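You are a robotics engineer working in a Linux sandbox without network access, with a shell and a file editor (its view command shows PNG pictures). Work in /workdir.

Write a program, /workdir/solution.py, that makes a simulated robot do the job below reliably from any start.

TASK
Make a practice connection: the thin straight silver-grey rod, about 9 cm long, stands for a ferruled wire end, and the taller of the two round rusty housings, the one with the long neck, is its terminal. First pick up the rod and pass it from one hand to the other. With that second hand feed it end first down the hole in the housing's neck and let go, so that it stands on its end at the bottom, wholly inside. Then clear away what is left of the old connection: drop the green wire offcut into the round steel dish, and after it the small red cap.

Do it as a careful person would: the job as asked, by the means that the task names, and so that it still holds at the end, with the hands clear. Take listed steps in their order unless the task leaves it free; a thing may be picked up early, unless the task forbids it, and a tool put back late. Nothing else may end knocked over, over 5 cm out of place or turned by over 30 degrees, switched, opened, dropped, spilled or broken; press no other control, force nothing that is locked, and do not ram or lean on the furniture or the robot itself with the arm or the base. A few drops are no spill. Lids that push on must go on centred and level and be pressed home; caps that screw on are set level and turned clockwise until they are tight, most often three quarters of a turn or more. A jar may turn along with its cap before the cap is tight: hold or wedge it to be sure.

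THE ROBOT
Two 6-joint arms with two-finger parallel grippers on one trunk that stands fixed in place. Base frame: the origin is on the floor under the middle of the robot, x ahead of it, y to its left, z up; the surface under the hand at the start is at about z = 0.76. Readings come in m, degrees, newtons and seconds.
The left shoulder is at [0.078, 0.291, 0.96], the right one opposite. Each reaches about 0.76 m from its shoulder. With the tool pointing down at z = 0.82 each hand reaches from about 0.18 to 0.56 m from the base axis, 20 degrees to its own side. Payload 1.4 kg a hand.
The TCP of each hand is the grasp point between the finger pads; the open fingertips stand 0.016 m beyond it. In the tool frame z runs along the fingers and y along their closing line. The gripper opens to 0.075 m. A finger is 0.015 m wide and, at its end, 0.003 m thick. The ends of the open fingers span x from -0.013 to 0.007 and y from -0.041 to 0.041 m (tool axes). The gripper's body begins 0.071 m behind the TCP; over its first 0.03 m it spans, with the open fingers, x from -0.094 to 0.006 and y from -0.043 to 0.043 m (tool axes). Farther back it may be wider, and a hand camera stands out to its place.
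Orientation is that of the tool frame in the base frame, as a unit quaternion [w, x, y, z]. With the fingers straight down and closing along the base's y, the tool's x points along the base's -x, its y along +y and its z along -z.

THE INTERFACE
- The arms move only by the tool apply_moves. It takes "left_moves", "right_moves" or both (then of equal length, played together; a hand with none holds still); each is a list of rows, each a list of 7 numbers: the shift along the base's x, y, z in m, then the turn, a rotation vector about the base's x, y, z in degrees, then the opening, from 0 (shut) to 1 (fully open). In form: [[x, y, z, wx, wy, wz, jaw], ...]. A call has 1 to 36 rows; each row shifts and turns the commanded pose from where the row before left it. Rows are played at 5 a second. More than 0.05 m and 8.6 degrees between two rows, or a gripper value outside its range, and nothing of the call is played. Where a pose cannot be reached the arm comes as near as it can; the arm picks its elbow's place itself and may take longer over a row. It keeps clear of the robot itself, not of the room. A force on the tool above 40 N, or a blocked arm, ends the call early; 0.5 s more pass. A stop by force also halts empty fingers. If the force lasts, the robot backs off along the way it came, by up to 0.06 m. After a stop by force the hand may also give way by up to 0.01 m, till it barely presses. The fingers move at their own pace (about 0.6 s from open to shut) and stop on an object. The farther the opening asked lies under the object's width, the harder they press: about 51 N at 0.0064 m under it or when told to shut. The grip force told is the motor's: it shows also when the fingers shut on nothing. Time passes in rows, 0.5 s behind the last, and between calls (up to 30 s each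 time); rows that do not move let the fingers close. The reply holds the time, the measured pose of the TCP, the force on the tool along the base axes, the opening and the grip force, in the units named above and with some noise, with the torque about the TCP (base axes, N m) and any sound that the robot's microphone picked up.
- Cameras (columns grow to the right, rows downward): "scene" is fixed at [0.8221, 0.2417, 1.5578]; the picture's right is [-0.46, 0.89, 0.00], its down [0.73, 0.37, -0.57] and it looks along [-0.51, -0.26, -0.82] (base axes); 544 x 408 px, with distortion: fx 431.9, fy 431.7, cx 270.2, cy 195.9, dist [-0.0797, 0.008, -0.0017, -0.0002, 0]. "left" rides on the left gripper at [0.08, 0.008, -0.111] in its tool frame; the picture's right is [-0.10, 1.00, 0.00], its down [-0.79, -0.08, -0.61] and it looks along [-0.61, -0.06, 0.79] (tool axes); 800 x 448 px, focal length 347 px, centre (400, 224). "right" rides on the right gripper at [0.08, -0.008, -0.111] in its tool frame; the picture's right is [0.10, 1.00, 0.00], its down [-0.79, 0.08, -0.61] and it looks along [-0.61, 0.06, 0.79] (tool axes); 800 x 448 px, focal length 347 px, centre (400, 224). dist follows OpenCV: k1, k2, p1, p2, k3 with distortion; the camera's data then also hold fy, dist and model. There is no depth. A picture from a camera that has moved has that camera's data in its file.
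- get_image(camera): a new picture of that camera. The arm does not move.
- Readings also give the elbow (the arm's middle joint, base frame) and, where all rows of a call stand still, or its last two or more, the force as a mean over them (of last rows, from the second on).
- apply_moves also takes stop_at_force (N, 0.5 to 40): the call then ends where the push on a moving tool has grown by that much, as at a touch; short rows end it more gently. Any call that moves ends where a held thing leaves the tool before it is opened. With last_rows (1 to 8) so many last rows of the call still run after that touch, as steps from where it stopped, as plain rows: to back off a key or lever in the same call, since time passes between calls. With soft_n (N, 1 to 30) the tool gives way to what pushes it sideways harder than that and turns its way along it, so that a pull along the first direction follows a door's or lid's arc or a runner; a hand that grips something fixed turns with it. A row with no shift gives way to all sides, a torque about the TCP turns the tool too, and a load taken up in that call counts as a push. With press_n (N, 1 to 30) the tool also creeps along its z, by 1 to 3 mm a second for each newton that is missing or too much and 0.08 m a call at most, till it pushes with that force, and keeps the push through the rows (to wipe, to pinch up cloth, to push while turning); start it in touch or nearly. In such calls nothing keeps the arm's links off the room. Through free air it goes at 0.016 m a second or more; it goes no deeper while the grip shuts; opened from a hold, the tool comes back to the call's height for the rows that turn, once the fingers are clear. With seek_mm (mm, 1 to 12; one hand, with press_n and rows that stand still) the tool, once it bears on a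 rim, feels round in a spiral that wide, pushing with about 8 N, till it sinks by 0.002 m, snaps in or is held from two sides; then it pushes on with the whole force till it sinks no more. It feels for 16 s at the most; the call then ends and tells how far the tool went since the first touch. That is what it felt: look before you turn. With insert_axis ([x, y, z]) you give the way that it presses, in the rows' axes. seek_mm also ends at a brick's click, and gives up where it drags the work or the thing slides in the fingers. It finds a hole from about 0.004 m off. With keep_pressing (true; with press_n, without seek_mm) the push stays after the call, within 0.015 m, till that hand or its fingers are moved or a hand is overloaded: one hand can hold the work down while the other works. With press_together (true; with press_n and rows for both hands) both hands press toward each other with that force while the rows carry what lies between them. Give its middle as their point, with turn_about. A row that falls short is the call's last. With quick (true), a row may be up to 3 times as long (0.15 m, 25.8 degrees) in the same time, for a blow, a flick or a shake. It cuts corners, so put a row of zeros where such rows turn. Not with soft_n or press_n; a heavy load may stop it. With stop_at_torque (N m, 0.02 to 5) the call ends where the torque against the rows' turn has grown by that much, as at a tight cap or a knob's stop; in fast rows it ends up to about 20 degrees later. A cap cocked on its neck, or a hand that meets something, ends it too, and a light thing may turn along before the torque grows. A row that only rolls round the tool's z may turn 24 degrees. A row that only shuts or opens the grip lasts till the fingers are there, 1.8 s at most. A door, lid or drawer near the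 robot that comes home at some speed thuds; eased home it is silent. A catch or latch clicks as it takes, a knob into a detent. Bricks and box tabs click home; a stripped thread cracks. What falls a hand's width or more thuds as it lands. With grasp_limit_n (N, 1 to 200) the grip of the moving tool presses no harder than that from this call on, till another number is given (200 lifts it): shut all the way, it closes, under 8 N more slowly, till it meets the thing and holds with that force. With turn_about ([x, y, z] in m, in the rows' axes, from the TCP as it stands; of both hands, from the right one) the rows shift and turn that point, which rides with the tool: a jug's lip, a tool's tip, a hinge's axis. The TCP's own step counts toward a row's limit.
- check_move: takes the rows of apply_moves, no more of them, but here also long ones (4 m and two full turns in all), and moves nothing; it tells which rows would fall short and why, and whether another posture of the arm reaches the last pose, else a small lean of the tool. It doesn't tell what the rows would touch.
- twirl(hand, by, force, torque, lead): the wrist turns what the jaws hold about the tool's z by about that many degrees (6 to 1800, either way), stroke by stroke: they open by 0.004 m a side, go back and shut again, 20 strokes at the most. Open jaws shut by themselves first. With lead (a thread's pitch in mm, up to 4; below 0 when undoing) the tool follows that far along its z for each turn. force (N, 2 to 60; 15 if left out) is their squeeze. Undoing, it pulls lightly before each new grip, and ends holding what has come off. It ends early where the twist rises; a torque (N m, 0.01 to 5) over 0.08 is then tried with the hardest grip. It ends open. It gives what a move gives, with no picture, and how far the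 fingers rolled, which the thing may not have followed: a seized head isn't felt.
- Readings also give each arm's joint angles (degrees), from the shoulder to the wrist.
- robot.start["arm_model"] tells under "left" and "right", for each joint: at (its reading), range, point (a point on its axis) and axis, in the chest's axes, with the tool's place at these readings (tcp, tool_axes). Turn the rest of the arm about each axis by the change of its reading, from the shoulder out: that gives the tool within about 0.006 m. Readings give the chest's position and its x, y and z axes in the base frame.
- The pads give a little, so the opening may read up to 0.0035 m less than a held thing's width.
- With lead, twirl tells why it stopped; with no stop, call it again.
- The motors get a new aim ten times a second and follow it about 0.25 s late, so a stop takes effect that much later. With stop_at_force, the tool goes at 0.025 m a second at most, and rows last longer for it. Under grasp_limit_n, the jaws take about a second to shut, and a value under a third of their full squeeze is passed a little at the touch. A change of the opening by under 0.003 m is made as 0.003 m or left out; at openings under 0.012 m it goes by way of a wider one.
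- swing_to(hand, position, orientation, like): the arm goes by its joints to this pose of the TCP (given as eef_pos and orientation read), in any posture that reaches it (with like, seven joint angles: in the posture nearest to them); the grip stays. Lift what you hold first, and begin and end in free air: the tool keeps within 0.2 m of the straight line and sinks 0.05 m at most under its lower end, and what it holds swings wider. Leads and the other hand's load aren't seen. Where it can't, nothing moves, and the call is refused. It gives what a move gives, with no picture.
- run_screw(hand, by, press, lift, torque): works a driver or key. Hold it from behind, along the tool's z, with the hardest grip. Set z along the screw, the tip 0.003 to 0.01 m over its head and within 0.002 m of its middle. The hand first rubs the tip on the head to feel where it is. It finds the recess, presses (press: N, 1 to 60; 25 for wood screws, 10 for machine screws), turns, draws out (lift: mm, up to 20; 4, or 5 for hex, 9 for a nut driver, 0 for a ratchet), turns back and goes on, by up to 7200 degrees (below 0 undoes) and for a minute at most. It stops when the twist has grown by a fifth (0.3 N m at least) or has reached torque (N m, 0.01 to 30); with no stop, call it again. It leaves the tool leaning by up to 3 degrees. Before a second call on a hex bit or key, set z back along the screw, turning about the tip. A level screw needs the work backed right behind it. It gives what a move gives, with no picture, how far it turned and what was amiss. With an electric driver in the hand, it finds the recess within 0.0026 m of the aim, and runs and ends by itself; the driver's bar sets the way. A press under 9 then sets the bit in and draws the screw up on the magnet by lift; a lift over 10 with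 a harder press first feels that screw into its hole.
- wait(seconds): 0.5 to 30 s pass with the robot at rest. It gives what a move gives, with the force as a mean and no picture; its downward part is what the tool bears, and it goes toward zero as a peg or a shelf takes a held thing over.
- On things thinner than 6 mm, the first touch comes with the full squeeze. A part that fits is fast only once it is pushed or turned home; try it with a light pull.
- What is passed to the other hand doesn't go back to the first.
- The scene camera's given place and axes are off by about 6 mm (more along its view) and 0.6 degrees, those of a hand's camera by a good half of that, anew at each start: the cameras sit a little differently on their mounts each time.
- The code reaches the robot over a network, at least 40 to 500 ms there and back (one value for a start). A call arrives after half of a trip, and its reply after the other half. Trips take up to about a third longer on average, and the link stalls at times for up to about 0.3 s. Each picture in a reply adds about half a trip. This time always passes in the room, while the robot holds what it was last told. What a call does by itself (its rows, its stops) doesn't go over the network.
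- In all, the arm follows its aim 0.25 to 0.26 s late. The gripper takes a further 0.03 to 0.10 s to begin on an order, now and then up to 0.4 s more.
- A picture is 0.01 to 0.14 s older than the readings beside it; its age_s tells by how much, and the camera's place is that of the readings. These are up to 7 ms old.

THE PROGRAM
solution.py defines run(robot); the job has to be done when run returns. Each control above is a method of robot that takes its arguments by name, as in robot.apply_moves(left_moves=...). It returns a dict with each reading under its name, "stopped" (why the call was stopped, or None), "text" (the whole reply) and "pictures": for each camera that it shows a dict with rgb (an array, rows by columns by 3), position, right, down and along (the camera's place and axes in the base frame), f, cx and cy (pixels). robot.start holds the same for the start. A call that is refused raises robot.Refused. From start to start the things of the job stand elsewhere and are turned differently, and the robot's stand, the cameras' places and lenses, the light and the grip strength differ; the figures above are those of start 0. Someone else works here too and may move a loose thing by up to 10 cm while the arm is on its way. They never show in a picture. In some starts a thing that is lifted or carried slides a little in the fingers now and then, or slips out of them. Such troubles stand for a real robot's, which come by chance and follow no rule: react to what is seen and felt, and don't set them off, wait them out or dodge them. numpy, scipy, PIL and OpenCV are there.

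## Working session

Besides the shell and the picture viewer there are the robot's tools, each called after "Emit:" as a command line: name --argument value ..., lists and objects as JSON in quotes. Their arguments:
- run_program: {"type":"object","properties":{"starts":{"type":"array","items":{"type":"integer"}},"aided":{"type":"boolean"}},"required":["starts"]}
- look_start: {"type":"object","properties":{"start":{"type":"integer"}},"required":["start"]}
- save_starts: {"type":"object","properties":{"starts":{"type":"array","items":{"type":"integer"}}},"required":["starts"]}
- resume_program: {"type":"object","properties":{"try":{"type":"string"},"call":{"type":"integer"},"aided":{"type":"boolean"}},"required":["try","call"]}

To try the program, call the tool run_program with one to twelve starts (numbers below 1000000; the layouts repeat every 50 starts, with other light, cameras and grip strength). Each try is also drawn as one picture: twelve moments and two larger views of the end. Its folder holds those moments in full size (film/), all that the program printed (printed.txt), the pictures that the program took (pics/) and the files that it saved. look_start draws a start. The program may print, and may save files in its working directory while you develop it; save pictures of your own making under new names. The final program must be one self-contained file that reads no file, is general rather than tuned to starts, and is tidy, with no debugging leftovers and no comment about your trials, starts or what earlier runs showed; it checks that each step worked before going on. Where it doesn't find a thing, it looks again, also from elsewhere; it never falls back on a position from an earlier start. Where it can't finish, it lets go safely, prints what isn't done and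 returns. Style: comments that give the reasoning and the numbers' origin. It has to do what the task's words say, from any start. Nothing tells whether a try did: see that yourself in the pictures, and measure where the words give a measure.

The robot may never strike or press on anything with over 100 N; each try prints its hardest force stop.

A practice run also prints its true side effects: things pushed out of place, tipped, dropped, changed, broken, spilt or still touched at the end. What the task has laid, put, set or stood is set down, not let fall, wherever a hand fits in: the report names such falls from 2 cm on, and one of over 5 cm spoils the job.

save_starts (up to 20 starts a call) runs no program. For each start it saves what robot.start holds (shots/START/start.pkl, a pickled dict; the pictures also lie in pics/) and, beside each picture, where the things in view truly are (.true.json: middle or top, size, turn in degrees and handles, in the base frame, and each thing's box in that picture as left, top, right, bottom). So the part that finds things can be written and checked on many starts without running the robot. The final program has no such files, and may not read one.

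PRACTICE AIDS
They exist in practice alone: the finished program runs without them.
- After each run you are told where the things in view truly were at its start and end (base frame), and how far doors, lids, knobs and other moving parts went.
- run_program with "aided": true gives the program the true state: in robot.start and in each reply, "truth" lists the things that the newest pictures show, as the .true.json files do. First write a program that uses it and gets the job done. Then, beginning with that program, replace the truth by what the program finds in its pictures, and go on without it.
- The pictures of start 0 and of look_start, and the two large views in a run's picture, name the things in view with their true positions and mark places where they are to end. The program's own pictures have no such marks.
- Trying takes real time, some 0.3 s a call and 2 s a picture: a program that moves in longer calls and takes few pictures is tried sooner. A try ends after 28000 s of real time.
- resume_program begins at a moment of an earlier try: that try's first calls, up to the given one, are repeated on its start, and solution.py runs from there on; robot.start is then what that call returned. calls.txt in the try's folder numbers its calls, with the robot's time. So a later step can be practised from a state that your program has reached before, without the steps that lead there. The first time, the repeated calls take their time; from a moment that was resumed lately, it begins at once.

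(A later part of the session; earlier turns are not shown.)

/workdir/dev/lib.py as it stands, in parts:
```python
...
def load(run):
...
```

```bash
cd /workdir; cat dev/parts/60_plan.py
```

```text
# ---------------------------------------------------------------- planning

# How each thing is found and taken: the fingertips' height over the bench, and the squeeze
# in N. For the thin things they press on the bench a little, to be sure of reaching down.
Kind = namedtuple("Kind", "name find least_seen radius tip_height force")
ROD = Kind("rod", find_rod, 0.04, ROD_RADIUS, -0.0015, 200)
WIRE = Kind("green wire", find_wire, 0.035, WIRE_RADIUS, -0.0015, 20)
CAP = Kind("red cap", find_cap, 0.022, CAP_RADIUS, 0.003, 6)
# A way to take a thing, with the points of the thing as they will lie in the tool.
Grasp = namedtuple("Grasp", "cost hand pose opening load")

# The hand's camera, and the middle of what it sees past the fingers (tool axes).
CAMERA, SIGHT = np.array([0.08, 0, -0.111]), np.array([-np.sin(17 * DEG), 0, np.cos(17 * DEG)])
# The height from which the hand goes straight down on a thing.
HOVER = 0.04
# The jaws' openings for going round the rod's end, and for letting go inside the neck.
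TAKING_OPENING, RELEASE_OPENING = 0.026, 0.009
# So much of the rod lies between the second hand's pads; the rest can go down the hole.
OVERLAP = 0.016


def other_hand(hand):
    return HANDS[hand == "left"]


def crowding(gap, least, wanted):
    """The cost of having less room than wanted; under the least it is ruled out."""
    return np.where(gap < least, np.inf, 4 * np.maximum(1 - gap / wanted, 0) ** 2)


def cheapest(cost, more):
    """The lowest total and its index, where more(indices) gives costs that are slow to work out."""
    order = np.argsort(cost)[:min(np.isfinite(cost).sum(), 9000)]
    best = np.inf, 0
    for first in range(0, len(order), 150):
        batch = order[first:first + 150]
        if cost[batch[0]] >= best[0]:
            break
        total = cost[batch] + more(batch)
        best = min(best, (total.min(), batch[total.argmin()]))
    return best


def rod_frame(end, far_end):
    """A frame at one end of a rod that lies between the pads, with z along it (tool axes)."""
    way = far_end - end
    return make_pose(turn([0, np.arctan2(way[0], way[2]), 0]), end)


def rod_in_second_hand(angle):
    """The rod's points where it leaves the pads by their front corner, at an angle to the fingers."""
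    way = np.array([np.sin(angle), 0, np.cos(angle)])
    return np.array([0.0045, 0, 0.0155]) + np.outer(np.linspace(0, ROD_LENGTH, 17) - OVERLAP, way)


def longer_end_last(rods):
    """The rods' points, in tool axes, from the end nearer the pads to the one that sticks out."""
    reach = np.linalg.norm(rods[..., [0, -1], :] - PINCH, axis=-1)
    return np.where((reach[..., 0] > reach[..., 1])[..., None, None], rods[..., ::-1, :], rods)


def cost_for_passing(rods):
    """About 5 cm should stick out, best on the camera's side, and not back toward the hand."""
    x, _, z = (longer_end_last(rods)[:, -1] - PINCH).T
    return ((np.hypot(x, z) - 0.053) / 0.012) ** 2 + (np.minimum(z, 0) / 0.012) ** 2 + 0.5 * (x < 0)


def cost_for_feeding(rods):
    """Nearly all of it should stick out, ahead of the fingers and on the camera's side."""
    x, _, z = (longer_end_last(rods)[:, -1] - PINCH).T
    return np.where((x > 0) & (z > 0.3 * x), ((np.hypot(x, z) - 0.075) / 0.006) ** 2, np.inf)


def cost_for_carrying(things):
    """A thing held by its middle does not tip."""
    return np.sum((things[:, things.shape[1] // 2] - PINCH) ** 2, -1) / 0.018 ** 2


class Planner:
    """Picks poses out of grids of candidates, by how well they are reached and how free they are."""

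    def __init__(self, rig, room):
        self.rig, self.room = rig, room
        # What each hand holds, as balls in its axes.
        self.load = {hand: np.zeros((0, 4)) for hand in HANDS}

    def balls(self, hand):
        return np.vstack([hand_balls(self.rig.gap(hand)), self.load[hand]])

    def as_obstacle(self, hand):
        """A hand with its load and its forearm, as balls in the room."""
        balls, tool, arm = self.balls(hand), self.rig.tool(hand), self.rig.arms[hand]
        elbow, forearm_end = to_base(arm.stance, arm.chain(arm.reach(tool)[0])[1][2:4])
        return np.vstack([np.column_stack([to_base(tool, balls[:, :3]), balls[:, 3]]),
                          as_balls(np.linspace(elbow, forearm_end, 6), 0.045)])

    def strain(self, hand, poses):
        """The cost of nearing the joints' limits, and a little for reaching out or rolling far."""
        q, margin = self.rig.arms[hand].reach(poses)
        return crowding(margin, 2 * DEG, 14 * DEG) + 0.3 * q[..., 1] ** 2 + 0.1 * q[..., 5] ** 2

    def access(self, hand, place):
        """The cost of having the fingertips at a place."""
        out, tilt = place - self.rig.arms[hand].base, degrees(0, 50, 10)
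        poses = pose_with(tool_axes(np.arctan2(out[1], out[0]), tilt), PINCH, place)
        return np.min(self.strain(hand, poses) + (tilt / (25 * DEG)) ** 2)

    def free_air(self, poses, balls, others=()):
        """The clearance from the things, the other balls and the bench."""
        return np.minimum(self.room.clearance(poses, balls, others), lowest(poses, balls) - BENCH_Z)

    def route(self, hand, goal):
        """A path that keeps 3 cm clear, or as much as its ends allow, by the least detour."""
        start, balls, others = self.rig.tool(hand), self.balls(hand), self.as_obstacle(other_hand(hand))
        ends = np.array([start, goal])
        at_ends = self.free_air(ends, balls, others)
        # Swinging out to the hand's own side, lifting at the shoulder, and folding the elbow.
        out, lift, fold = grid(degrees(0, 30, 15), DEG * np.array([0, 3, 6, 10, 15, 22, 30]), degrees(0, 20, 10))
        best = -np.inf, None
        for i in np.argsort(out + lift + fold):
            path = self.rig.joint_path(hand, start, goal, np.array([-out[i], -lift[i] - fold[i], fold[i], 0, 0, 0]))
            if self.rig.arms[hand].reach(path)[1].min() < min(0, *self.rig.arms[hand].reach(ends)[1]) - 0.5 * DEG:
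                continue
            away = np.linalg.norm(path[:, None, :3, 3] - ends[:, :3, 3], axis=-1)
            needed = np.minimum((at_ends - 0.2 * abs(at_ends) + 0.2 * away).min(1), 0.03)
            spare = (self.free_air(path, balls, others) - needed).min()
            if spare >= 0:
                return path
            if spare > best[0]:
                best = spare, path
        if best[0] < -0.015:
            raise Setback(f"the {hand} hand finds no free way")
        return best[1]

    def vantage(self, hand, target, axis, nearest, like, tried):
        """A pose from which the hand's camera sees a point along an axis, either way.

        The arm stands much as in the pose like, and its line of sight unlike those of the poses tried.
        """
        heading, tilt, side, distance = grid(degrees(-165, 180, 15), degrees(-30, 100, 10),
                                             degrees(-45, 45, 15), (nearest, nearest + 0.05))
        axes = tool_axes(heading, tilt, side)
        poses = pose_with(axes, CAMERA + np.outer(distance, SIGHT), target)
        sight, arm = axes @ SIGHT, self.rig.arms[hand]
        cost = self.strain(hand, poses) + 8 * (1 - abs(sight @ axis)) + 8 * (distance - nearest)
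        cost += 0.4 * np.sum((arm.reach(poses)[0] - arm.reach(like)[0]) ** 2, -1)
        # Unless it shows the bench, the picture cannot be registered.
        cost += 4 * np.maximum(sight[:, 2] + 0.6, 0)
        for pose in tried:
            cost += 4 * np.exp(-np.sum((sight - pose[:3, :3] @ SIGHT) ** 2, -1) / (20 * DEG) ** 2)
        # The line of sight has to be free too, but needs less room than the hand.
        line = as_balls(CAMERA + np.outer(np.arange(0.05, nearest - 0.04, 0.015), SIGHT), -0.01)
        balls, others = np.vstack([self.balls(hand), line]), self.as_obstacle(other_hand(hand))
        total, i = cheapest(cost, lambda i: crowding(self.free_air(poses[i], balls, others), 0.015, 0.04))
        if not np.isfinite(total):
            raise Setback(f"the {hand} hand finds no place to look from")
        return poses[i]

    def grasp(self, hand, kind, points, grip_cost):
        """The best way to take a thing off the bench; grip_cost rates its place in the fingers."""
        grasps = []
        # Pads that meet a thin thing askew turn it as they close, and need a wider opening.
        for askew in degrees(0, 45, 15) if len(points) > 1 else (0,):
            if len(points) > 1:
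                index, flip, sign, tilt, side = grid(np.arange(1, 16), (0, np.pi), (-1, 1),
                                                     degrees(-30, 40, 5), degrees(-10, 10, 5))
                way = points[np.minimum(index + 2, 16)] - points[np.maximum(index - 2, 0)]
                heading = np.arctan2(way[:, 1], way[:, 0]) + flip + sign * askew
            else:
                index, sign, heading, tilt, side = grid((0,), (1,), degrees(-170, 180, 10),
                                                        degrees(-25, 40, 5), degrees(-10, 10, 5))
            opening = (2 * kind.radius + 0.018 * np.sin(askew)) / np.cos(askew) + 0.02
            poses = pose_with(tool_axes(heading, tilt, side), PINCH, points[index])
            poses[:, 2, 3] += BENCH_Z + kind.tip_height - lowest(poses, hand_balls(2 * kind.radius))
            spots = points[index][:, None]
            turned = spots + (points - spots) @ turn(np.outer(-sign * askew, UP))
            # The fingers end on the bench, however much deeper they are sent.
            rest = poses[:, None, :3, 3] + max(-kind.tip_height, 0) * UP
            loads = (turned - rest) @ poses[:, :3, :3]
            cost = (self.strain(hand, poses) + self.strain(hand, shifted(poses, HOVER * UP)) / 2
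                    + grip_cost(loads) + (tilt / (25 * DEG)) ** 2 + (side / (6 * DEG)) ** 2
                    + (askew / (25 * DEG)) ** 2)
            balls = hand_balls(opening)
            total, i = cheapest(cost, lambda i: crowding(self.room.clearance(poses[i], balls), 0.003, 0.02))
            grasps.append(Grasp(total, hand, poses[i], opening, loads[i]))
        return min(grasps, key=lambda grasp: grasp.cost)

    def meeting(self, giver, wanted):
        """Where the giver should hold the rod so that the other hand can take it as wanted."""
        taker, rod = other_hand(giver), self.load[giver][:, :3]
        from_giver = np.linalg.inv(rod_frame(rod[-1], rod[0]))
        from_taker = np.linalg.inv(rod_frame(wanted[0], wanted[-1]))
        rolls = make_pose(turn(np.outer(degrees(0, 345, 15), UP)), np.zeros(3))
        places = np.column_stack(grid(np.arange(0.34, 0.5, 0.035), np.arange(-0.15, 0.16, 0.05), (0.83, 0.87, 0.92)))
        # Should the rod slip, it had best fall a short way, on open bench that the taker reaches.
        below = places * [1, 1, 0] + BENCH_Z * UP
        open_bench = np.minimum(self.room.distance(below), (below[:, 0] - BENCH_EDGE) / 2)
        place_cost = (8 * (places[:, 2] - 0.83) + 3 * np.maximum(1 - open_bench / 0.08, 0) ** 2
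                      + 12 * np.maximum(np.linalg.norm((below - self.rig.arms[taker].base)[:, :2], axis=1) - 0.42, 0))
        place, azimuth, slope = grid(np.arange(len(places)), degrees(0, 330, 30), degrees(90, 165, 15))
        frames = make_pose(tool_axes(azimuth, np.pi - slope), places[place])[:, None] @ rolls
        poses = {giver: frames @ from_giver, taker: frames @ from_taker}
        # The calibration holds best with the fingers pointing down.
        costs = {hand: self.strain(hand, poses[hand]) + 1.5 * (1 + poses[hand][..., 2, 2]) ** 2 for hand in HANDS}
        balls = {giver: hand_balls(TAKING_OPENING), taker: hand_balls(TAKING_OPENING)}
        apart = self._apart(from_giver, rolls @ from_taker)
        between = apart[(np.arange(len(rolls)) - np.arange(len(rolls))[:, None]) % len(rolls)]
        cost = (place_cost[place, None, None] + costs[giver][..., None] + costs[taker][:, None] + between)

        def room_for_both(indices):
            n, i, j = np.unravel_index(indices, cost.shape)
            return crowding(np.minimum(self.free_air(poses[giver][n, i], self.balls(giver)),
                                       self.free_air(poses[taker][n, j], balls[taker])), 0.015, 0.04)

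        total, index = cheapest(cost.ravel(), room_for_both)
        n, i, j = np.unravel_index(index, cost.shape)
        return total, poses[giver][n, i]

    @staticmethod
    def _apart(pose, poses):
        """The cost of two hands' nearness; the fingers may come closer than the bodies."""
        balls = hand_balls(TAKING_OPENING)
        radii = np.where(balls[:, 3] > 0, balls[:, 3] + 0.01, 0)
        gaps = np.linalg.norm(to_base(poses, balls[:, :3])[:, :, None] - to_base(pose, balls[:, :3]), axis=-1)
        return crowding((gaps - radii - radii[:, None]).min((1, 2)), 0.008, 0.025)

    def taking(self, taker, wanted):
        """The pose in which a hand's pads lie round the end of the rod that the other holds."""
        rod, holder = self.load[other_hand(taker)][:, :3], self.rig.tool(other_hand(taker))
        roll, swing = grid(degrees(0, 355, 5), degrees(-6, 6, 3))
        poses = (holder @ rod_frame(rod[-1], rod[0]) @ make_pose(turn(np.outer(roll, UP)), np.zeros(3))
                 @ make_pose(turn(np.outer(swing, [0, 1, 0])), np.zeros(3))
                 @ np.linalg.inv(rod_frame(wanted[0], wanted[-1])))
        cost = (self.strain(taker, poses) + self._apart(holder, poses) + (swing / (6 * DEG)) ** 2
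                + 1.5 * (1 + poses[:, 2, 2]) ** 2
                + crowding(self.free_air(poses, hand_balls(TAKING_OPENING)), 0.012, 0.04))
        return cost.min(), poses[cost.argmin()]

    def insertion(self, hand, rod):
        """Cost and poses for the rod's tip just over the hole, and for the rod as deep as it goes."""
        mouth, way = self.room.mouth, rod[-1] - rod[0]
        out = mouth - self.rig.arms[hand].base
        heading, lean, ahead, depth = grid(np.arctan2(out[1], out[0]) + degrees(-30, 30, 15), degrees(-9, 9, 3),
                                           np.arange(-0.006, 0.0141, 0.002), np.arange(-0.02, 0.025, 0.002))
        tilt = np.arctan2(way[0], way[2]) + lean
        shift = np.column_stack([ahead * np.cos(heading), ahead * np.sin(heading), -depth])
        deep = pose_with(tool_axes(heading, tilt), PINCH, mouth + shift)
        # Higher up the wrist runs out of bend; a rod that leans a little goes in just as well.
        extra = degrees(0, 20, 5)
        above = pose_with(tool_axes(heading[:, None], tilt[:, None] + extra), rod[-1], mouth + 0.015 * UP)
        above_cost = self.strain(hand, above) / 2 + ((lean[:, None] + extra) / (20 * DEG)) ** 2
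        above = above[np.arange(len(above)), above_cost.argmin(1)]
        fall = to_base(deep, rod[-1:])[:, 0, 2] - BENCH_Z
        cost = (np.where(fall < 0.046, 200 * fall, np.inf) + self.strain(hand, deep) + above_cost.min(1)
                + (lean / (8 * DEG)) ** 2)
        balls = np.vstack([hand_balls(RELEASE_OPENING), as_balls(rod, ROD_RADIUS)])
        bodies = balls[balls[:, 3] > 0.01]
        total, i = cheapest(cost, lambda i: crowding(self.room.clearance(deep[i], balls), 0.0025, 0.005)
                            + crowding(self.free_air(deep[i], bodies), 0.005, 0.02))
        return total, above[i], deep[i]

    def lowering(self, hand, places, opening, avoid):
        """Cost and pose for the load's lowest point at one of the places, away from some points."""
        load = self.load[hand]
        place, heading, tilt = grid(np.arange(len(places)), degrees(-160, 180, 20), degrees(-30, 50, 10))
        poses = pose_with(tool_axes(heading, tilt), load[:, :3].mean(0), places[place])
        poses[:, 2, 3] += places[place, 2] - lowest(poses, load)
        rise = np.maximum(places[place, 2] - lowest(poses, hand_balls(opening)), 0)
        poses[:, 2, 3] += rise
        points = to_base(poses, load[:, :3])
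        cost = (self.strain(hand, poses) + self.strain(hand, shifted(poses, HOVER * UP)) / 2
                + 100 * (points[..., 2].max(1) - places[place, 2]) + (tilt / (30 * DEG)) ** 2
                + 30 * np.linalg.norm(places[place] - places.mean(0), axis=1))
        if len(avoid):
            gaps = np.linalg.norm((points[:, :, None] - avoid)[..., :2], axis=-1) - 2 * load[:, 3:]
            cost += 2 * crowding(gaps.min((1, 2)), -np.inf, 0.022)
        balls = np.vstack([hand_balls(opening), load])
        total, i = cheapest(cost, lambda i: crowding(self.room.clearance(poses[i], balls), 0.0, 0.004))
        return total, poses[i]
```

```bash
cd /workdir; cat dev/parts/70_job.py
```

```text
# ---------------------------------------------------------------- the job

NOTHING = np.zeros((0, 4))


def nearest_on(points, spot):
    """The point nearest to a spot on the line through a thing's points."""
    line = np.linspace(points, np.roll(points, -1, 0), 12)[:, :max(len(points) - 1, 1)].reshape(-1, 3)
    return line[np.linalg.norm(line - spot, axis=1).argmin()]


class Job:
    def __init__(self, robot):
        self.rig = Rig(robot)
        self.room = self.plan = None
        # The hand that the rod has been passed to; from then on the other must not have it.
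        self.second = None
        self.scraps = np.zeros((0, 3))

    # ---- small motions and looks

    def travel(self, hand, goal):
        self.rig.follow(hand, self.plan.route(hand, goal))

    def park(self, hand):
        if np.linalg.norm((self.rig.parking(hand) - self.rig.tool(hand))[:3, 3]) > 0.02:
            self.travel(hand, self.rig.parking(hand))

    def rise(self, hand, height=HOVER):
        self.rig.line(hand, shifted(self.rig.tool(hand), height * UP), step=0.008)

    def holder(self):
        return next((hand for hand in HANDS if len(self.plan.load[hand])), None)

    def grips(self, hand):
        """Whether shut jaws have something between them."""
        return self.rig.gap(hand) > 0.0008

    def release(self, hand, opening):
        self.rig.grip(hand, opening)
        self.plan.load[hand] = NOTHING

    def views_of(self, hand, target, axis=UP, nearest=0.21, like=None):
        """Pictures of a place, from one side after another for as long as they are asked for."""
        like, tried = self.rig.tool(hand) if like is None else like, []
        for _ in range(3):
            tried.append(self.plan.vantage(hand, target, axis, nearest, like, tried))
            self.travel(hand, tried[-1])
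            yield self.rig.look(hand)

    def views_of_bench(self):
        for hand in HANDS:
            self.park(hand)
        yield self.rig.look("scene")
        for hand in HANDS:
            for pose in self.rig.tour(hand):
                self.travel(hand, pose)
                yield self.rig.look(hand)
            self.park(hand)

    def locate(self, kind):
        for view in self.views_of_bench():
            self.room.refresh(view)
            points = kind.find(view, self.room.area)
            if points is not None:
                return points
        raise Setback(f"the {kind.name} is not to be seen")

    def inspect(self, hand, pose):
        """Bring the rod to a pose and measure how it lies in the fingers, with the other camera."""
        rig, rod = self.rig, self.plan.load[hand][:, :3]
        aside = pose[:3, :3] @ np.cross([0, 0.022, 0], unit(rod[-1] - rod[0]))
        # To the side that takes it up, or else toward the shoulder, where it is sure to reach.
        aside = shifted(pose, aside * np.sign(aside @ [-0.5, 0, 1]))
        self.travel(hand, aside)
        rig.grip(other_hand(hand), MAX_OPENING)
        for before in self.views_of(other_hand(hand), to_base(pose, rod[12]), pose[:3, 1]):
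            rig.line(hand, pose, step=0.008)
            rig.look(hand)
            view = rig.look(other_hand(hand))
            seen = find_held_rod(view, before, rig.tool(hand), rod)
            if seen is not None:
                self.plan.load[hand] = as_balls(seen, ROD_RADIUS)
                return view
            rig.line(hand, aside, step=0.008)
        raise Setback(f"the rod is not to be seen in the {hand} hand")

    # ---- picking up and putting down

    def pick(self, kind, points, hands, grip_cost):
        """Take a thing seen at these points with one of the hands, which come with a cost each."""
        rig, plan = self.rig, self.plan

        def best_grasp(points, hands):
            if kind is CAP:
                self.room.cap = None
            grasp = min((plan.grasp(hand, kind, points, grip_cost) for hand in hands),
                        key=lambda grasp: grasp.cost + hands[grasp.hand])
            if not np.isfinite(grasp.cost):
                raise Setback(f"the {kind.name} lies where it cannot be taken")
            return grasp

        grasp = best_grasp(points, hands)
        hand, place = grasp.hand, points.mean(0)
        self.park(other_hand(hand))
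        rig.grip(hand, MAX_OPENING)
        for view in self.views_of(hand, place, like=grasp.pose):
            points = kind.find(view, around(place, 0.08))
            if points is not None:
                break
        else:
            raise Setback(f"the {kind.name} is no longer where it was seen")
        grasp = best_grasp(points, {hand: 0})
        rig.grip(hand, grasp.opening)
        self.travel(hand, shifted(grasp.pose, HOVER * UP))
        # A last look from close by, where the fingers may hide a part of it.
        spot = nearest_on(points, to_base(grasp.pose, PINCH))
        seen = kind.find(rig.look(hand), around(place, 0.08), least=kind.least_seen)
        shift = None if seen is None else nearest_on(seen, spot) - spot
        if shift is None or np.linalg.norm(shift) > 0.006:
            raise Setback(f"the {kind.name} has been moved")
        pose = shifted(grasp.pose, shift)
        rig.line(hand, shifted(pose, 0.009 * UP), step=0.008)
        rig.settle(hand, shifted(pose, 0.009 * UP), tolerance=0.0015, tries=2)
        rig.line(hand, pose, step=0.003)
        rig.settle(hand, pose, tolerance=0.0025, tries=2)
        rig.grip(hand, 0, kind.force)
        plan.load[hand] = as_balls(longer_end_last(grasp.load), min(kind.radius, CAP_HEIGHT / 2))
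        self.rise(hand)
        if not self.grips(hand):
            raise Setback(f"the {kind.name} did not come up with the hand")
        return hand

    def lower(self, hand, places, avoid=()):
        """Bring the load over the best of the places; return how to let go of it there."""
        opening = self.rig.gap(hand) + 0.014
        cost, pose = self.plan.lowering(hand, places, opening, avoid)
        if not np.isfinite(cost):
            raise Setback(f"the {hand} hand finds no place to let go")
        self.travel(hand, shifted(pose, HOVER * UP))
        return pose, opening

    def let_go(self, hand, pose, opening):
        self.rig.line(hand, pose, step=0.006)
        self.rig.settle(hand, pose, tolerance=0.002, tries=1)
        self.release(hand, opening)
        self.rise(hand)

    def set_down(self, hand):
        """Put the load on open bench, within easy reach of this hand."""
        side = self.rig.arms[hand].side
        places = np.column_stack(grid(np.arange(0.36, 0.49, 0.03), side * np.arange(-0.1, 0.36, 0.04), [BENCH_Z + 0.002]))
        self.park(other_hand(hand))
        self.let_go(hand, *self.lower(hand, places[np.argsort(-self.room.distance(places))[:8]]))

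    # ---- the steps

    def prepare(self):
        self.rig.calibrate()
        self.room = Room(self.rig.survey.views[len(HANDS):])
        self.plan = Planner(self.rig, self.room)

    def hand_over(self, giver):
        rig, plan, taker = self.rig, self.plan, other_hand(giver)
        wanted = min((rod_in_second_hand(angle) for angle in degrees(30, 55, 5)),
                     key=lambda rod: plan.insertion(taker, rod)[0])
        self.park(taker)
        cost, pose = plan.meeting(giver, wanted)
        if not np.isfinite(cost):
            self.set_down(giver)
            raise Setback("the rod sat badly for passing")
        self.inspect(giver, pose)
        cost, pose = plan.taking(taker, wanted)
        if not np.isfinite(cost):
            raise Setback("the rod has shifted in the fingers")
        # The pads come along the rod from beyond its end.
        ready = shifted(pose, 0.035 * pose[:3, :3] @ unit(wanted[0] - wanted[-1]))
        rig.grip(taker, TAKING_OPENING)
        self.travel(taker, ready)
        rig.look(taker)
        rig.line(taker, pose, step=0.006)
        rig.settle(taker, pose)
        rig.grip(taker, 0, ROD.force)
        if not self.grips(taker):
            self.release(taker, TAKING_OPENING)
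            rig.line(taker, ready)
            raise Setback("the second hand missed the rod")
        self.second = taker
        rod = to_local(rig.tool(taker), to_base(rig.tool(giver), plan.load[giver][::-1, :3]))
        plan.load[taker] = as_balls(rod * [1, 0, 1], ROD_RADIUS)
        self.release(giver, TAKING_OPENING)
        tool = rig.tool(giver)
        rig.line(giver, shifted(tool, -0.05 * tool[:3, 2]), step=0.008)
        self.park(giver)

    def feed(self, hand):
        rig, plan = self.rig, self.plan

        def poses():
            cost, above, deep = plan.insertion(hand, plan.load[hand][:, :3])
            if not np.isfinite(cost):
                self.set_down(hand)
                raise Setback("the rod sat badly for feeding")
            return above, deep

        self.room.refresh(self.inspect(hand, poses()[0]))
        above, deep = poses()
        self.park(other_hand(hand))
        rig.line(hand, above)
        rig.settle(hand, above)
        rig.line(hand, shifted(deep, 0.01 * UP), step=0.006)
        rig.settle(hand, shifted(deep, 0.01 * UP))
        rig.line(hand, deep, step=0.003)
        self.release(hand, RELEASE_OPENING)
        self.rise(hand, 0.05)
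        list(self.views_of(hand, self.room.mouth))  #DEV

    def connect(self):
        if self.holder() is None:
            hands, grip_cost = ([self.second], cost_for_feeding) if self.second else (HANDS, cost_for_passing)
            self.pick(ROD, self.locate(ROD), dict.fromkeys(hands, 0), grip_cost)
        if self.second is None:
            self.hand_over(self.holder())
        self.feed(self.second)

    def in_dish(self, kind, hand):
        for view in self.views_of(hand, self.room.dish, nearest=0.25):
            self.room.refresh(view)
            points = kind.find(view, around(self.room.dish, 0.09), DISH_FLOOR_Z, kind.least_seen)
            if points is not None:
                self.scraps = points
                return np.linalg.norm((points - self.room.dish)[:, :2], axis=1).max() < DISH_RADIUS
        return False

    def clear_away(self, kind):
        hand = self.holder()
        if hand is None:
            points = self.locate(kind)
            hands = {hand: self.plan.access(hand, self.room.dish) for hand in HANDS}
            if np.linalg.norm((points.mean(0) - self.room.dish)[:2]) < DISH_RADIUS and self.in_dish(kind, min(hands, key=hands.get)):
                return
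            hand = self.pick(kind, points, hands, cost_for_carrying)
        for view in self.views_of(hand, self.room.dish, nearest=0.25):
            if self.room.refresh(view)[1]:
                break
        else:
            raise Setback("the dish is no longer where it was seen")
        avoid = np.vstack([find_nuts(view, self.room.dish), self.scraps])
        x, y = grid(np.arange(-0.03, 0.031, 0.01), np.arange(-0.03, 0.031, 0.01))
        places = np.column_stack([x + self.room.dish[0], y + self.room.dish[1], 0 * x + DISH_FLOOR_Z + 0.01])
        pose, opening = self.lower(hand, places, avoid)
        self.rig.look(hand)
        self.let_go(hand, pose, opening)
        self.rig.grip(hand, MAX_OPENING)
        if not self.in_dish(kind, hand):
            raise Setback(f"the {kind.name} is not in the dish")

    def recover(self):
        """After a setback, take stock of what the hands hold and get them off the bench."""
        for hand in HANDS if self.plan else ():
            if not self.grips(hand):
                self.plan.load[hand] = NOTHING
            if lowest(self.rig.tool(hand), self.plan.balls(hand)) < BENCH_Z + 0.02:
                self.rise(hand)

    def persist(self, step, tries=5):
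        for _ in range(tries):
            try:
                self.recover()
                return step()
            except (Setback, self.rig.robot.Refused) as trouble:
                print(f"Setback: {trouble}.")
        raise Unfinished


def run(robot):
    job = Job(robot)
    steps = {"finding the housing and the dish": job.prepare,
             "passing the rod and standing it in the housing": job.connect,
             "dropping the green wire into the dish": lambda: job.clear_away(WIRE),
             "dropping the red cap into the dish": lambda: job.clear_away(CAP)}
    for done, step in enumerate(steps.values()):
        try:
            job.persist(step)
        except Unfinished:
            print("Not done: " + "; ".join(list(steps)[done:]) + ".")
            return
    for hand in HANDS:
        job.park(hand)
```

```bash
cd /workdir; cat dev/parts/30_find.py; ls runs; cat dev/fake.py dev/lib.py dev/txt.py dev/lag.py dev/ed.py
```

```text
# ---------------------------------------------------------------- finding things

# Sizes of the parts, measured in rectified pictures of them.
ROD_LENGTH, ROD_RADIUS, WIRE_RADIUS = 0.085, 0.002, 0.0025
CAP_RADIUS, CAP_HEIGHT, NUT_HEIGHT = 0.016, 0.016, 0.008
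DISH_RADIUS, DISH_RIM_Z, DISH_FLOOR_Z = 0.074, 0.802, 0.774
HOLE_RADIUS, NECK_RADIUS, FLANGE_RADIUS, MOUTH_Z = 0.0195, 0.032, 0.069, 0.878
# Where things are looked for: as far as either hand gets.
WORK_AREA = (0.22, 0.76, -0.48, 0.48)
# Where the pads meet a thin thing that is picked off the bench (tool axes).
PINCH = np.array([0.001, 0, 0.0125])
# The middle of a fingertip's end as its own camera sees it, for an open hand (tool axes).
FINGERTIPS = np.array([[0.0065, -0.039, 0.014], [0.0065, 0.039, 0.014]])


def find_fingertips(views):
    """Pixels of both tips in pictures of one open hand, or None.

    The fingers keep their place in the picture and stay dark, while everything behind
    them is light in one picture or another.
    """
    light = np.max([cv2.cvtColor(view.rgb, cv2.COLOR_RGB2GRAY) for view in views], axis=0)
    tips, zoom, half = [], 4, 24
    for u, v in np.round(views[0].project(to_base(views[0].tool, FINGERTIPS))).astype(int):
        window = cv2.resize(light[v - half:v + half, u - half:u + half], None, fx=zoom, fy=zoom,
                            interpolation=cv2.INTER_CUBIC)
        dark, behind = np.percentile(window, [3, 60])
        _, labels, stats, _ = cv2.connectedComponentsWithStats(
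            (window < (dark + behind) / 2).astype(np.uint8))
        if behind < dark + 40 or len(stats) < 2:
            return None
        rows, columns = np.nonzero(labels == 1 + stats[1:, cv2.CC_STAT_AREA].argmax())
        end = rows < rows.min() + 3 * zoom
        if rows.min() == 0 or np.ptp(columns[end]) > 12 * zoom:
            return None
        tips.append((np.array([columns[end].mean(), rows.min()]) + 0.5) / zoom - 0.5 + (u - half, v - half))
    return np.array(tips)


def ring_votes(image, patch, inner, outer, contrast):
    """For each cell, the share of directions in which the image rises from inner to outer."""
    votes, count = np.zeros_like(image), 32
    for angle in np.arange(count) * 2 * np.pi / count:
        near, far = (cv2.warpAffine(image, np.array([[1, 0, r * np.cos(angle)], [0, 1, r * np.sin(angle)]]),
                                    image.shape[::-1], borderValue=np.nan)
                     for r in (inner / patch.step, outer / patch.step))
        votes += np.nan_to_num(np.tanh((far - near) / contrast)) / count
    return votes


def rectified(view, patch):
    """Brightness, redness and blueness on a patch; not a number where it is out of view."""
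    values = view.sample(view.colours(0.5), patch.points)
    values[~view.shows(patch.points)] = np.nan
    return cv2.split(values)


def best_place(score, patch, least):
    peak = peak_of(score)
    return None if peak is None or score.max() < least else patch.place(peak)


def find_mouth(views, box=WORK_AREA):
    """The tall housing's mouth: a dark disc in a light bush, in a ring of rust.

    The short housing looks alike, but at this height its views do not agree.
    """
    patch = Patch(box, MOUTH_Z, 0.0015)
    scores = []
    for view in views:
        light, red, blue = rectified(view, patch)
        hole = ring_votes(light, patch, HOLE_RADIUS - 0.002, HOLE_RADIUS + 0.002, 0.5)
        rust = ring_votes(red - blue, patch, HOLE_RADIUS + 0.002, NECK_RADIUS - 0.004, 0.15)
        scores.append(np.maximum(0.75 * hole + 0.25 * rust, 0) ** 2)
    # One clear view scores 0.8 to 1, and nothing else over 0.6.
    return best_place(np.sqrt(np.sum(scores, axis=0)), patch, 0.72 if len(views) == 1 else 1.3)


def find_dish(views, box=WORK_AREA):
    """The middle of the dish's rim: grey steel inside it, warm bench outside."""
    patch = Patch(box, DISH_RIM_Z, 0.002)
    scores = []
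    for view in views:
        light, red, blue = rectified(view, patch)
        rim = ring_votes(red - blue, patch, DISH_RADIUS - 0.004, DISH_RADIUS + 0.004, 0.15)
        body = ring_votes(red - blue, patch, DISH_RADIUS / 2, DISH_RADIUS + 0.015, 0.15)
        scores.append(np.maximum(np.minimum(rim, body), 0) ** 2)
    return best_place(np.sqrt(np.sum(scores, axis=0)), patch, 0.52 if len(views) == 1 else 0.9)


def blobs(mask, patch):
    """The connected parts of a mask, largest first, each as its points in the room."""
    count, labels, stats, _ = cv2.connectedComponentsWithStats(mask.astype(np.uint8))
    order = 1 + np.argsort(-stats[1:, cv2.CC_STAT_AREA])
    return [patch.points[labels == label].astype(float) for label in order[:8]]


def find_nuts(view, dish):
    """The nuts that lie in the dish, by their dark holes."""
    patch = Patch(around(dish, 0.065), DISH_FLOOR_Z + NUT_HEIGHT, 0.001)
    holes = ring_votes(rectified(view, patch)[0], patch, 0.002, 0.0065, 0.5)
    return np.array([points.mean(0) for points in blobs(holes > 0.7, patch)]).reshape(-1, 3)


def find_cap(view, box=WORK_AREA, floor=BENCH_Z, least=0.022):
    """The cap's middle, as a list of one point. It is as red as rust, but not short of blue."""
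    # Its wall is in shade, so most of what shows of it is the upper half.
    patch = Patch(box, floor + 0.75 * CAP_HEIGHT, 0.001)
    light, red, blue = rectified(view, patch)
    crimson = (red + blue > 0.42) & (red > 0.25) & (blue > -0.12)
    for points in blobs(cv2.morphologyEx(crimson.astype(np.uint8), cv2.MORPH_OPEN, np.ones((3, 3))), patch):
        # The outline is centred on its middle, whatever shines or is dark inside (in mm).
        outline = cv2.moments(cv2.convexHull((1000 * points[:, :2]).astype(np.float32)))
        area = outline["m00"]
        if least < np.sqrt(4 * area / np.pi) / 1000 < 3.4 * CAP_RADIUS and len(points) > 0.4 * area:
            return np.array([[outline["m10"] / area / 1000, outline["m01"] / area / 1000,
                              floor + CAP_HEIGHT / 2]])
    return None


def find_wire(view, box=WORK_AREA, floor=BENCH_Z, least=0.06):
    """Points along the wire, the one thin thing that has more green than both red and blue."""
    patch = Patch(box, floor + WIRE_RADIUS, 0.001)
    light, red, blue = rectified(view, patch)
    green = np.nan_to_num(-red - np.maximum(blue, 0)) * (light > -2.2)
    rise = cv2.morphologyEx(blur(green, 1.0), cv2.MORPH_TOPHAT, np.ones((17, 17)))
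    # From afar the wire is two pixels wide and its colour is diluted.
    for contrast in (0.1, 0.18, 0.3):
        for points in blobs((rise > contrast) & (green > contrast / 4), patch):
            spread = points - points.mean(0)
            along = spread @ np.linalg.svd(spread, full_matrices=False)[2][0]
            # It spans 8 cm, unless partly hidden, and is 2 to 10 mm wide in the picture.
            span = np.ptp(along)
            if least < span < 0.105 and 2 < len(points) / (1000 * span) < 10:
                return np.array([points[abs(along - s) < 0.003].mean(0)
                                 for s in np.linspace(along.min(), along.max(), 17)])
    return None


def steel_ridge(colours, gap):
    """How far each cell stands out as steel from the bench, gap rows to both its sides.

    Steel is greyer than the bench, and lighter or darker as the light falls on it.
    """
    seen = cv2.erode(np.isfinite(colours[..., 0]).astype(np.uint8), np.ones((2 * gap + 1, 5)))
    colours = cv2.blur(np.nan_to_num(colours), (5, 1))
    light, red, blue = cv2.split(colours)
    grey = blue - red - 2 * np.maximum(-red - np.maximum(blue, 0), 0)
    ridge = 2 * grey + 0.06
    for side in (-gap, gap):
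        grey_beside, light_beside = np.roll(grey, side, 0), np.roll(light, side, 0)
        ridge = np.minimum(ridge, grey - grey_beside + 0.4 * abs(light - light_beside))
        # Rust and yellow paint are far warmer than the bench, and the fingers darker.
        ridge *= (grey_beside > -0.45) & (grey_beside < 0.24) & (light_beside > -1.2)
    # An edge, such as the dish's rim, has unlike things on its two sides.
    alike = abs(np.roll(colours, gap, 0) - np.roll(colours, -gap, 0)) @ np.float32([0.4, 1, 1]) < 0.3
    return ridge * alike * seen


def find_rod(view, box=WORK_AREA, floor=BENCH_Z, least=0.078):
    """Points along the rod as it lies: a straight steel line that is at least so long."""
    patch = Patch(box, floor + ROD_RADIUS, 0.002 if box[1] - box[0] > 0.3 else 0.001)
    colours = np.dstack(rectified(view, patch))
    gap, cells = round(0.006 / patch.step), round(least / patch.step)

    def strip(middle, angle, half_length, half_width):
        """The ridge round a line through a cell, which runs along the middle row."""
        way = np.array([np.cos(angle), np.sin(angle)])
        across = np.array([-way[1], way[0]])
        warp = np.column_stack([way, across, middle - half_length * way - half_width * across])[::-1]
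        values = cv2.warpAffine(colours, warp, (2 * half_length + 1, 2 * half_width + 1),
                                flags=cv2.INTER_LINEAR | cv2.WARP_INVERSE_MAP, borderValue=(np.nan,) * 3)
        return steel_ridge(values, gap), way, across

    centre = np.array(colours.shape[:2]) / 2
    reach = int(np.linalg.norm(centre))
    lines = []
    for angle in degrees(0, 177, 3):
        ridge, way, across = strip(centre, angle, reach, reach)
        share = cv2.blur(np.clip(ridge / 0.12, -0.3, 1) + 0.1 * np.clip(ridge, 0, 0.4), (cells, 1))
        row, column = np.unravel_index(share.argmax(), share.shape)
        lines.append((share.max(), angle, centre + (column - reach) * way + (row - reach) * across))
    half = round(0.1 / patch.step)
    offsets = np.arange(-half, half + 1)
    for share, angle, middle in sorted(lines, key=lambda line: -line[0])[:12]:
        if share < 0.8:
            break
        for _ in range(3):
            ridge, way, across = strip(middle, angle, half, 2 * gap)
            ridge = np.maximum(ridge[gap + 1:3 * gap], 0)
            strength = cv2.blur(ridge, (1, 3))[gap // 2:gap + gap // 2].max(0)
            # The rod is the stretch that gathers the most beyond 40 % of its usual strength.
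            usual = np.median(strength[abs(offsets) < cells / 2])
            gathered = np.cumsum(np.minimum(strength, 0.8 * usual) - 0.4 * usual)
            first, last = gathered[:half - 2].argmin(), half + 2 + gathered[half + 2:].argmax()
            weights = np.maximum(ridge[:, first + 1:last] - 0.3 * usual, 0)
            drift = np.arange(1 - gap, gap) @ weights / (weights.sum(0) + 1e-9)
            slope, shift = np.polyfit(offsets[first + 1:last], drift, 1, w=np.sqrt(weights.sum(0)) + 1e-4)
            ends = np.array([middle + s * way + (shift + slope * s) * across
                             for s in offsets[[first, last]] + 0.5])
            middle, angle = ends.mean(0), angle + np.arctan(slope)
        if least < np.linalg.norm(ends[1] - ends[0]) * patch.step < ROD_LENGTH + 0.01:
            return np.linspace(*patch.place(ends), 17)
    return None


def find_held_rod(view, before, tool, expected):
    """Points along the rod that another hand holds, in that hand's axes.

    In the picture before, that hand stood a little aside. So whatever is behind it, the rod
    shows as a thin line of change, in the plane between the pads and starting from them.
    """
    now, then = (blur(v.rgb.astype(np.float32), 0.6) for v in (view, before))
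    # The camera may creep by a pixel between the two.
    nearby = np.ones((3, 3))
    change = np.maximum(np.maximum(now - cv2.dilate(then, nearby), cv2.erode(then, nearby) - now), 0).sum(-1)
    way = expected[-1] - expected[0]
    angle, offset = grid(np.arctan2(way[0], way[2]) + degrees(-60, 60, 1), np.arange(-0.01, 0.0101, 0.001))
    ways = np.column_stack([np.sin(angle), 0 * angle, np.cos(angle)])[:, None]
    across = np.cross([0, 1, 0], ways)
    lengths = np.arange(0.012, 0.095, 0.001)
    lines = PINCH + offset[:, None, None] * across + lengths[:, None] * ways
    left, *middle, right = (view.sample(change, to_base(tool, lines + side * across))
                            for side in (-0.005, -0.0015, 0, 0.0015, 0.005))
    ridge = np.sqrt(np.maximum(np.mean(middle, 0) - np.maximum(left, right), 0))
    best = ridge.sum(1).argmax()
    # Grain and shifting shadows stay under 6 levels, summed over the three colours.
    gathered = np.cumsum(np.where(ridge[best] > np.sqrt(6), 1, -0.4))
    last = gathered.argmax()
    tip = lines[best, last]
    if gathered[last] < 12 or not view.shows(to_base(tool, [[tip + 0.006 * ways[best, 0]]])).all():
        return None
    return np.linspace(tip - ROD_LENGTH * ways[best, 0], tip, 17)


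def find_clutter(views):
    """Upright pillars (x, y, top) that cover whatever stands on the bench.

    Space is free where two pictures see the bench's colours through it.
    """
    patch = Patch((0.33, *BENCH[1:]), BENCH_Z, 0.004)
    masks = []
    for view in views:
        light, red, blue = cv2.split(view.colours(1.2))
        bench = (light > -0.9) & (red > -0.14) & (red < 0.16) & (blue > -0.35) & (blue - red < 0.2)
        masks.append(cv2.erode(bench.astype(np.uint8), np.ones((5, 5))))
    solid, top = np.ones(patch.points.shape[:2], bool), np.zeros(patch.points.shape[:2], np.float32)
    for height in np.arange(0.004, 0.2, 0.006):
        points = patch.points + np.float32([0, 0, height])
        solid &= sum(view.sample(mask, points) for view, mask in zip(views, masks)) < 2
        top[solid] = height
    # Specks and low patches are dirt or shade.
    top = cv2.dilate(cv2.morphologyEx(top, cv2.MORPH_OPEN, np.ones((3, 3))), np.ones((3, 3)))[1::3, 1::3]
    return (patch.points[1::3, 1::3] + top[..., None] * UP)[top > 0.012]
003_start0
004_start0
004_start11
005_start0
006_start1
006_start13
006_start16
006_start18
006_start19
006_start20
006_start25
006_start28
006_start29
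006_start5
006_start7
006_start9
007_start0
008_start0
009_start11
009_start18
009_start5
009_start9
import sys,time; sys.path.insert(0,'/workdir/dev')
from lib import *
import copy
class FakeRig(Rig):
    def __init__(s,start):
        s.arms={h:Arm(h,start) for h in HANDS}; s.survey=Survey(s.arms)
        s.tools={h:s.parking(h) for h in HANDS}; s.gaps=dict.fromkeys(HANDS,.075)
    def tool(s,h): return s.tools[h]
    def gap(s,h): return s.gaps[h]
if not os.path.exists('/tmp/room0.pkl'):
    D=tour(TOURS[0]); R=Room(D['V'][1:14]); pickle.dump(R.__dict__,open('/tmp/room0.pkl','wb'))
def fake(s,seed=None):
    T=truths(s); st=pickle.load(open(f'/workdir/shots/{s}/start.pkl','rb'))
    R=Room.__new__(Room); R.__dict__.update(pickle.load(open('/tmp/room0.pkl','rb')))
    m=np.array([*T['housing']['centre'][:2],MOUTH_Z]); R.clutter=R.clutter+np.append((m-R.mouth)[:2],[0,0,0]); R.mouth=m; R.far=m[0]+.12
    R.dish=np.array([*T['dish']['centre'][:2],DISH_RIM_Z]); R.cap=np.array(T['cap']['centre'])
    rig=FakeRig(st)
    a=np.radians(T['rod']['yaw']); rod=np.array(T['rod']['centre'])+np.outer(np.linspace(-.5,.5,17)*ROD_LENGTH,[np.cos(a),np.sin(a),0])
    a=np.radians(T['wire']['yaw']+90); u=np.linspace(-.5,.5,17); wire=np.array(T['wire']['centre'])+np.outer(u*.08,[np.cos(a),np.sin(a),0])+np.outer((u**2*4-.5)*.018,[-np.sin(a),np.cos(a),0])
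    return rig,R,Planner(rig,R),rod,wire
def desc(rig,h,pose):
    q,m=rig.arms[h].reach(pose); e=Rotation.from_matrix(pose[:3,:3]@turn([0,np.pi,0])).as_euler('ZXY')/DEG
    return f"p{pose[:3,3].round(3)} h{e[0]:.0f} s{e[1]:.0f} t{-e[2]:.0f} m{m/DEG:.0f}"
import glob,sys,pickle,os
src=''.join(open(f).read() for f in sorted(glob.glob('/workdir/dev/parts/*.py')))
open('/tmp/whole.py','w').write(src)
exec(compile(src,'/tmp/whole.py','exec'))
np.set_printoptions(linewidth=200,suppress=True,precision=3)
def quat(q): return Rotation.from_quat([q[1],q[2],q[3],q[0]]).as_matrix()
from mont import mont
def load(run):
    D=pickle.load(open(f'/workdir/runs/{run}/log.pkl','rb')); V=[]
    arms={h:Arm(h,D['start']) for h in HANDS}
    for d in D['views']:
        v=View.__new__(View); v.__dict__.update(d); v.rgb=cv2.imdecode(d['png'],1); v.reading=None
        if 'rd' in d:
            v.reading=Reading.__new__(Reading); v.reading.__dict__.update(d['rd']); v.reading.arm=arms[v.camera]
        if v.bench_colour is None: v.learn_bench_colour()
        v.bare=v.bare_bench().astype(np.uint8); V.append(v)
    D['V']=V; D['arms']=arms
    return D
def bgr(v): return np.ascontiguousarray(v.rgb[...,::-1])
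import json
def truths(s):
    th={}
    for c in ['scene','left','right']:
        for t in json.load(open(f'/workdir/shots/{s%50}/pics/000_{c}.true.json'))['things']:
            for k,n in (('rod','welding'),('wire','green wire'),('dish','parts dish'),('cap','red thread'),('housing','tall bearing')):
                if n in t['name']: th.setdefault(k,t)
    return th
TOURS=['005_start0']+[f'006_start{s}' for s in (1,7,9,13,16,20,25,29)]
find_note=[]
def redo(D,n=14):
    S=Survey(D['arms'])
    for v in D['V'][:n]:
        v.bench_colour=None; S.add(v)
    for h,i in(('left',4),('right',9)):
        if h in D['tips']: S.fingertips[h]=(D['V'][i],FINGERTIPS,D['tips'][h])
    S.calibrate(); return S
def tour(r):
    D=load(r)
    for v,(p,t) in zip(D['V'],pickle.load(open('/workdir/dev/poses.pkl','rb'))[r]): v.pose,v.tool=p,t
    return D
import sys,pickle
D=pickle.load(open(f'/workdir/runs/{sys.argv[1]}/log.pkl','rb'))
a,b=int(sys.argv[2]),int(sys.argv[3])
for n,(name,k,o) in enumerate(D['calls'],1):
    if a<=n<=b:
        h=next((h for h in('left','right') if h+'_moves' in k or k.get('hand')==h),None)
        print(n,name,h,len(k.get(f'{h}_moves',[])),o.get('time'),*( [o[h+'_eef_pos'],o[h+'_joint angles'],'F',o[h+'_ft_force']] if h else []),[l for l in o['text'].split('\n') if not l.startswith(('left_','right_','chest','time')) and 'joints allow' not in l])
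import sys; sys.path.insert(0,'/workdir/dev')
from lib import *
def lagdata(run):
    D=pickle.load(open(f'/workdir/runs/{run}/log.pkl','rb')); out=[]
    arms={h:Arm(h,D['start']) for h in HANDS}
    rp=lambda s,h:make_pose(quat(s[h+'_orientation']),s[h+'_eef_pos'])
    cmd={h:rp(D['start'],h) for h in HANDS}; prev=D['start']
    for n,(name,k,o) in enumerate(D['calls']):
        if name=='swing_to': cmd[k['hand']]=rp(prev,k['hand'])
        for h in HANDS:
            if h+'_moves' in k:
                qs=[arms[h].solve(cmd[h])[0]]
                for r in k[h+'_moves']:
                    cmd[h]=make_pose(turn(np.array(r[3:6])*DEG)@cmd[h][:3,:3],cmd[h][:3,3]+r[:3]); qs.append(arms[h].solve(cmd[h])[0])
                q=arms[h].solve(rp(o,h))[0]; q0=arms[h].solve(rp(prev,h))[0]; qs=np.array(qs)
                qr=np.delete(o[h+'_joint angles'],2)*DEG
                out.append(dict(n=n+1,h=h,q=q,lag=(qs[-1]-q)/DEG,moved=(q-q0)/DEG,last=(qs[-1]-qs[max(0,len(qs)-3)])/DEG,tau=arms[h].weight_torques(q),rows=len(qs)-1,qr=qr))
        if 'time' in o and 'left_eef_pos' in o: prev=o
    return out
if __name__=='__main__':
    np.set_printoptions(precision=2,formatter={'float':lambda x:'%6.2f'%x})
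    for d in lagdata(sys.argv[1]):
        if int(sys.argv[2])<=d['n']<=int(sys.argv[3]): print(d['n'],d['h'][0],'%2d'%d['rows'],'lag',d['lag'],'moved',d['moved'].clip(-99,99),'tau',d['tau'][1:5])
def sub(p,*pairs):
    p='/workdir/dev/parts/'+p if '/' not in p else p; s=open(p).read()
    for a,b in zip(pairs[::2],pairs[1::2]):
        assert s.count(a)==1,(a,s.count(a)); s=s.replace(a,b)
    open(p,'w').write(s)
def between(p,a,b,new):
    p='/workdir/dev/parts/'+p if '/' not in p else p; s=open(p).read()
    i=s.index(a); j=s.index(b,i) if b else len(s); open(p,'w').write(s[:i]+new+s[j:])
```

```bash
cd /workdir; grep -n "out of reach\|body" runs/009_start*/calls.txt | head -30; python3 - <<'E'
import sys; sys.path.insert(0,'dev')
import pickle
for s in (5,9,11):
    L=pickle.load(open(f'runs/009_start{s}/log.pkl','rb'))
    for i,(n,k,o) in enumerate(L['calls']):
        t=o.get('text','')
        if 'reach' in t or 'short' in t:
            print(s,i,n,[l for l in t.split('\n') if 'reach' in l or 'short' in l]); 
E
```

```text
5 58 apply_moves ["right hand out of reach, approached as far as the arm can: row 1 (row 1: the arm would meet the robot's body; short by 0.016 m and 1.0 degrees)"]
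5 66 apply_moves ["right hand out of reach, approached as far as the arm can: row 1 (row 1: the arm would meet the robot's body; short by 0.016 m and 1.0 degrees)"]
5 74 apply_moves ["right hand out of reach, approached as far as the arm can: row 1 (row 1: the arm would meet the robot's body; short by 0.015 m and 1.0 degrees)"]
5 82 apply_moves ["right hand out of reach, approached as far as the arm can: row 1 (row 1: the arm would meet the robot's body; short by 0.013 m and 1.0 degrees)"]
5 90 apply_moves ["right hand out of reach, approached as far as the arm can: row 1 (row 1: the arm would meet the robot's body; short by 0.011 m and 1.0 degrees)"]
9 48 apply_moves ["right hand out of reach, approached as far as the arm can: row 27 (row 27: the arm would meet the robot's body; short by 0.015 m and 5.0 degrees)"]
9 53 apply_moves ["right hand out of reach, approached as far as the arm can: row 3 (row 3: the arm would meet the robot's body; short by 0.007 m and 3.0 degrees)"]
9 56 apply_moves ["right hand out of reach, approached as far as the arm can: row 2 (row 2: the arm would meet the robot's body; short by 0.008 m and 2.0 degrees)"]
9 58 apply_moves ["right hand out of reach, approached as far as the arm can: row 1 (row 1: the arm would meet the robot's body; short by 0.004 m and 1.0 degrees)"]
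9 60 apply_moves ["right hand out of reach, approached as far as the arm can: row 1 (row 1: the arm would meet the robot's body; short by 0.003 m and 1.0 degrees)"]
9 62 apply_moves ["right hand out of reach, approached as far as the arm can: row 1 (row 1: the arm would meet the robot's body; short by 0.004 m and 1.0 degrees)"]
11 49 apply_moves ["right hand out of reach, approached as far as the arm can: row 7 (row 7: the arm would meet the robot's body; short by 0.005 m and 3.0 degrees)"]
```

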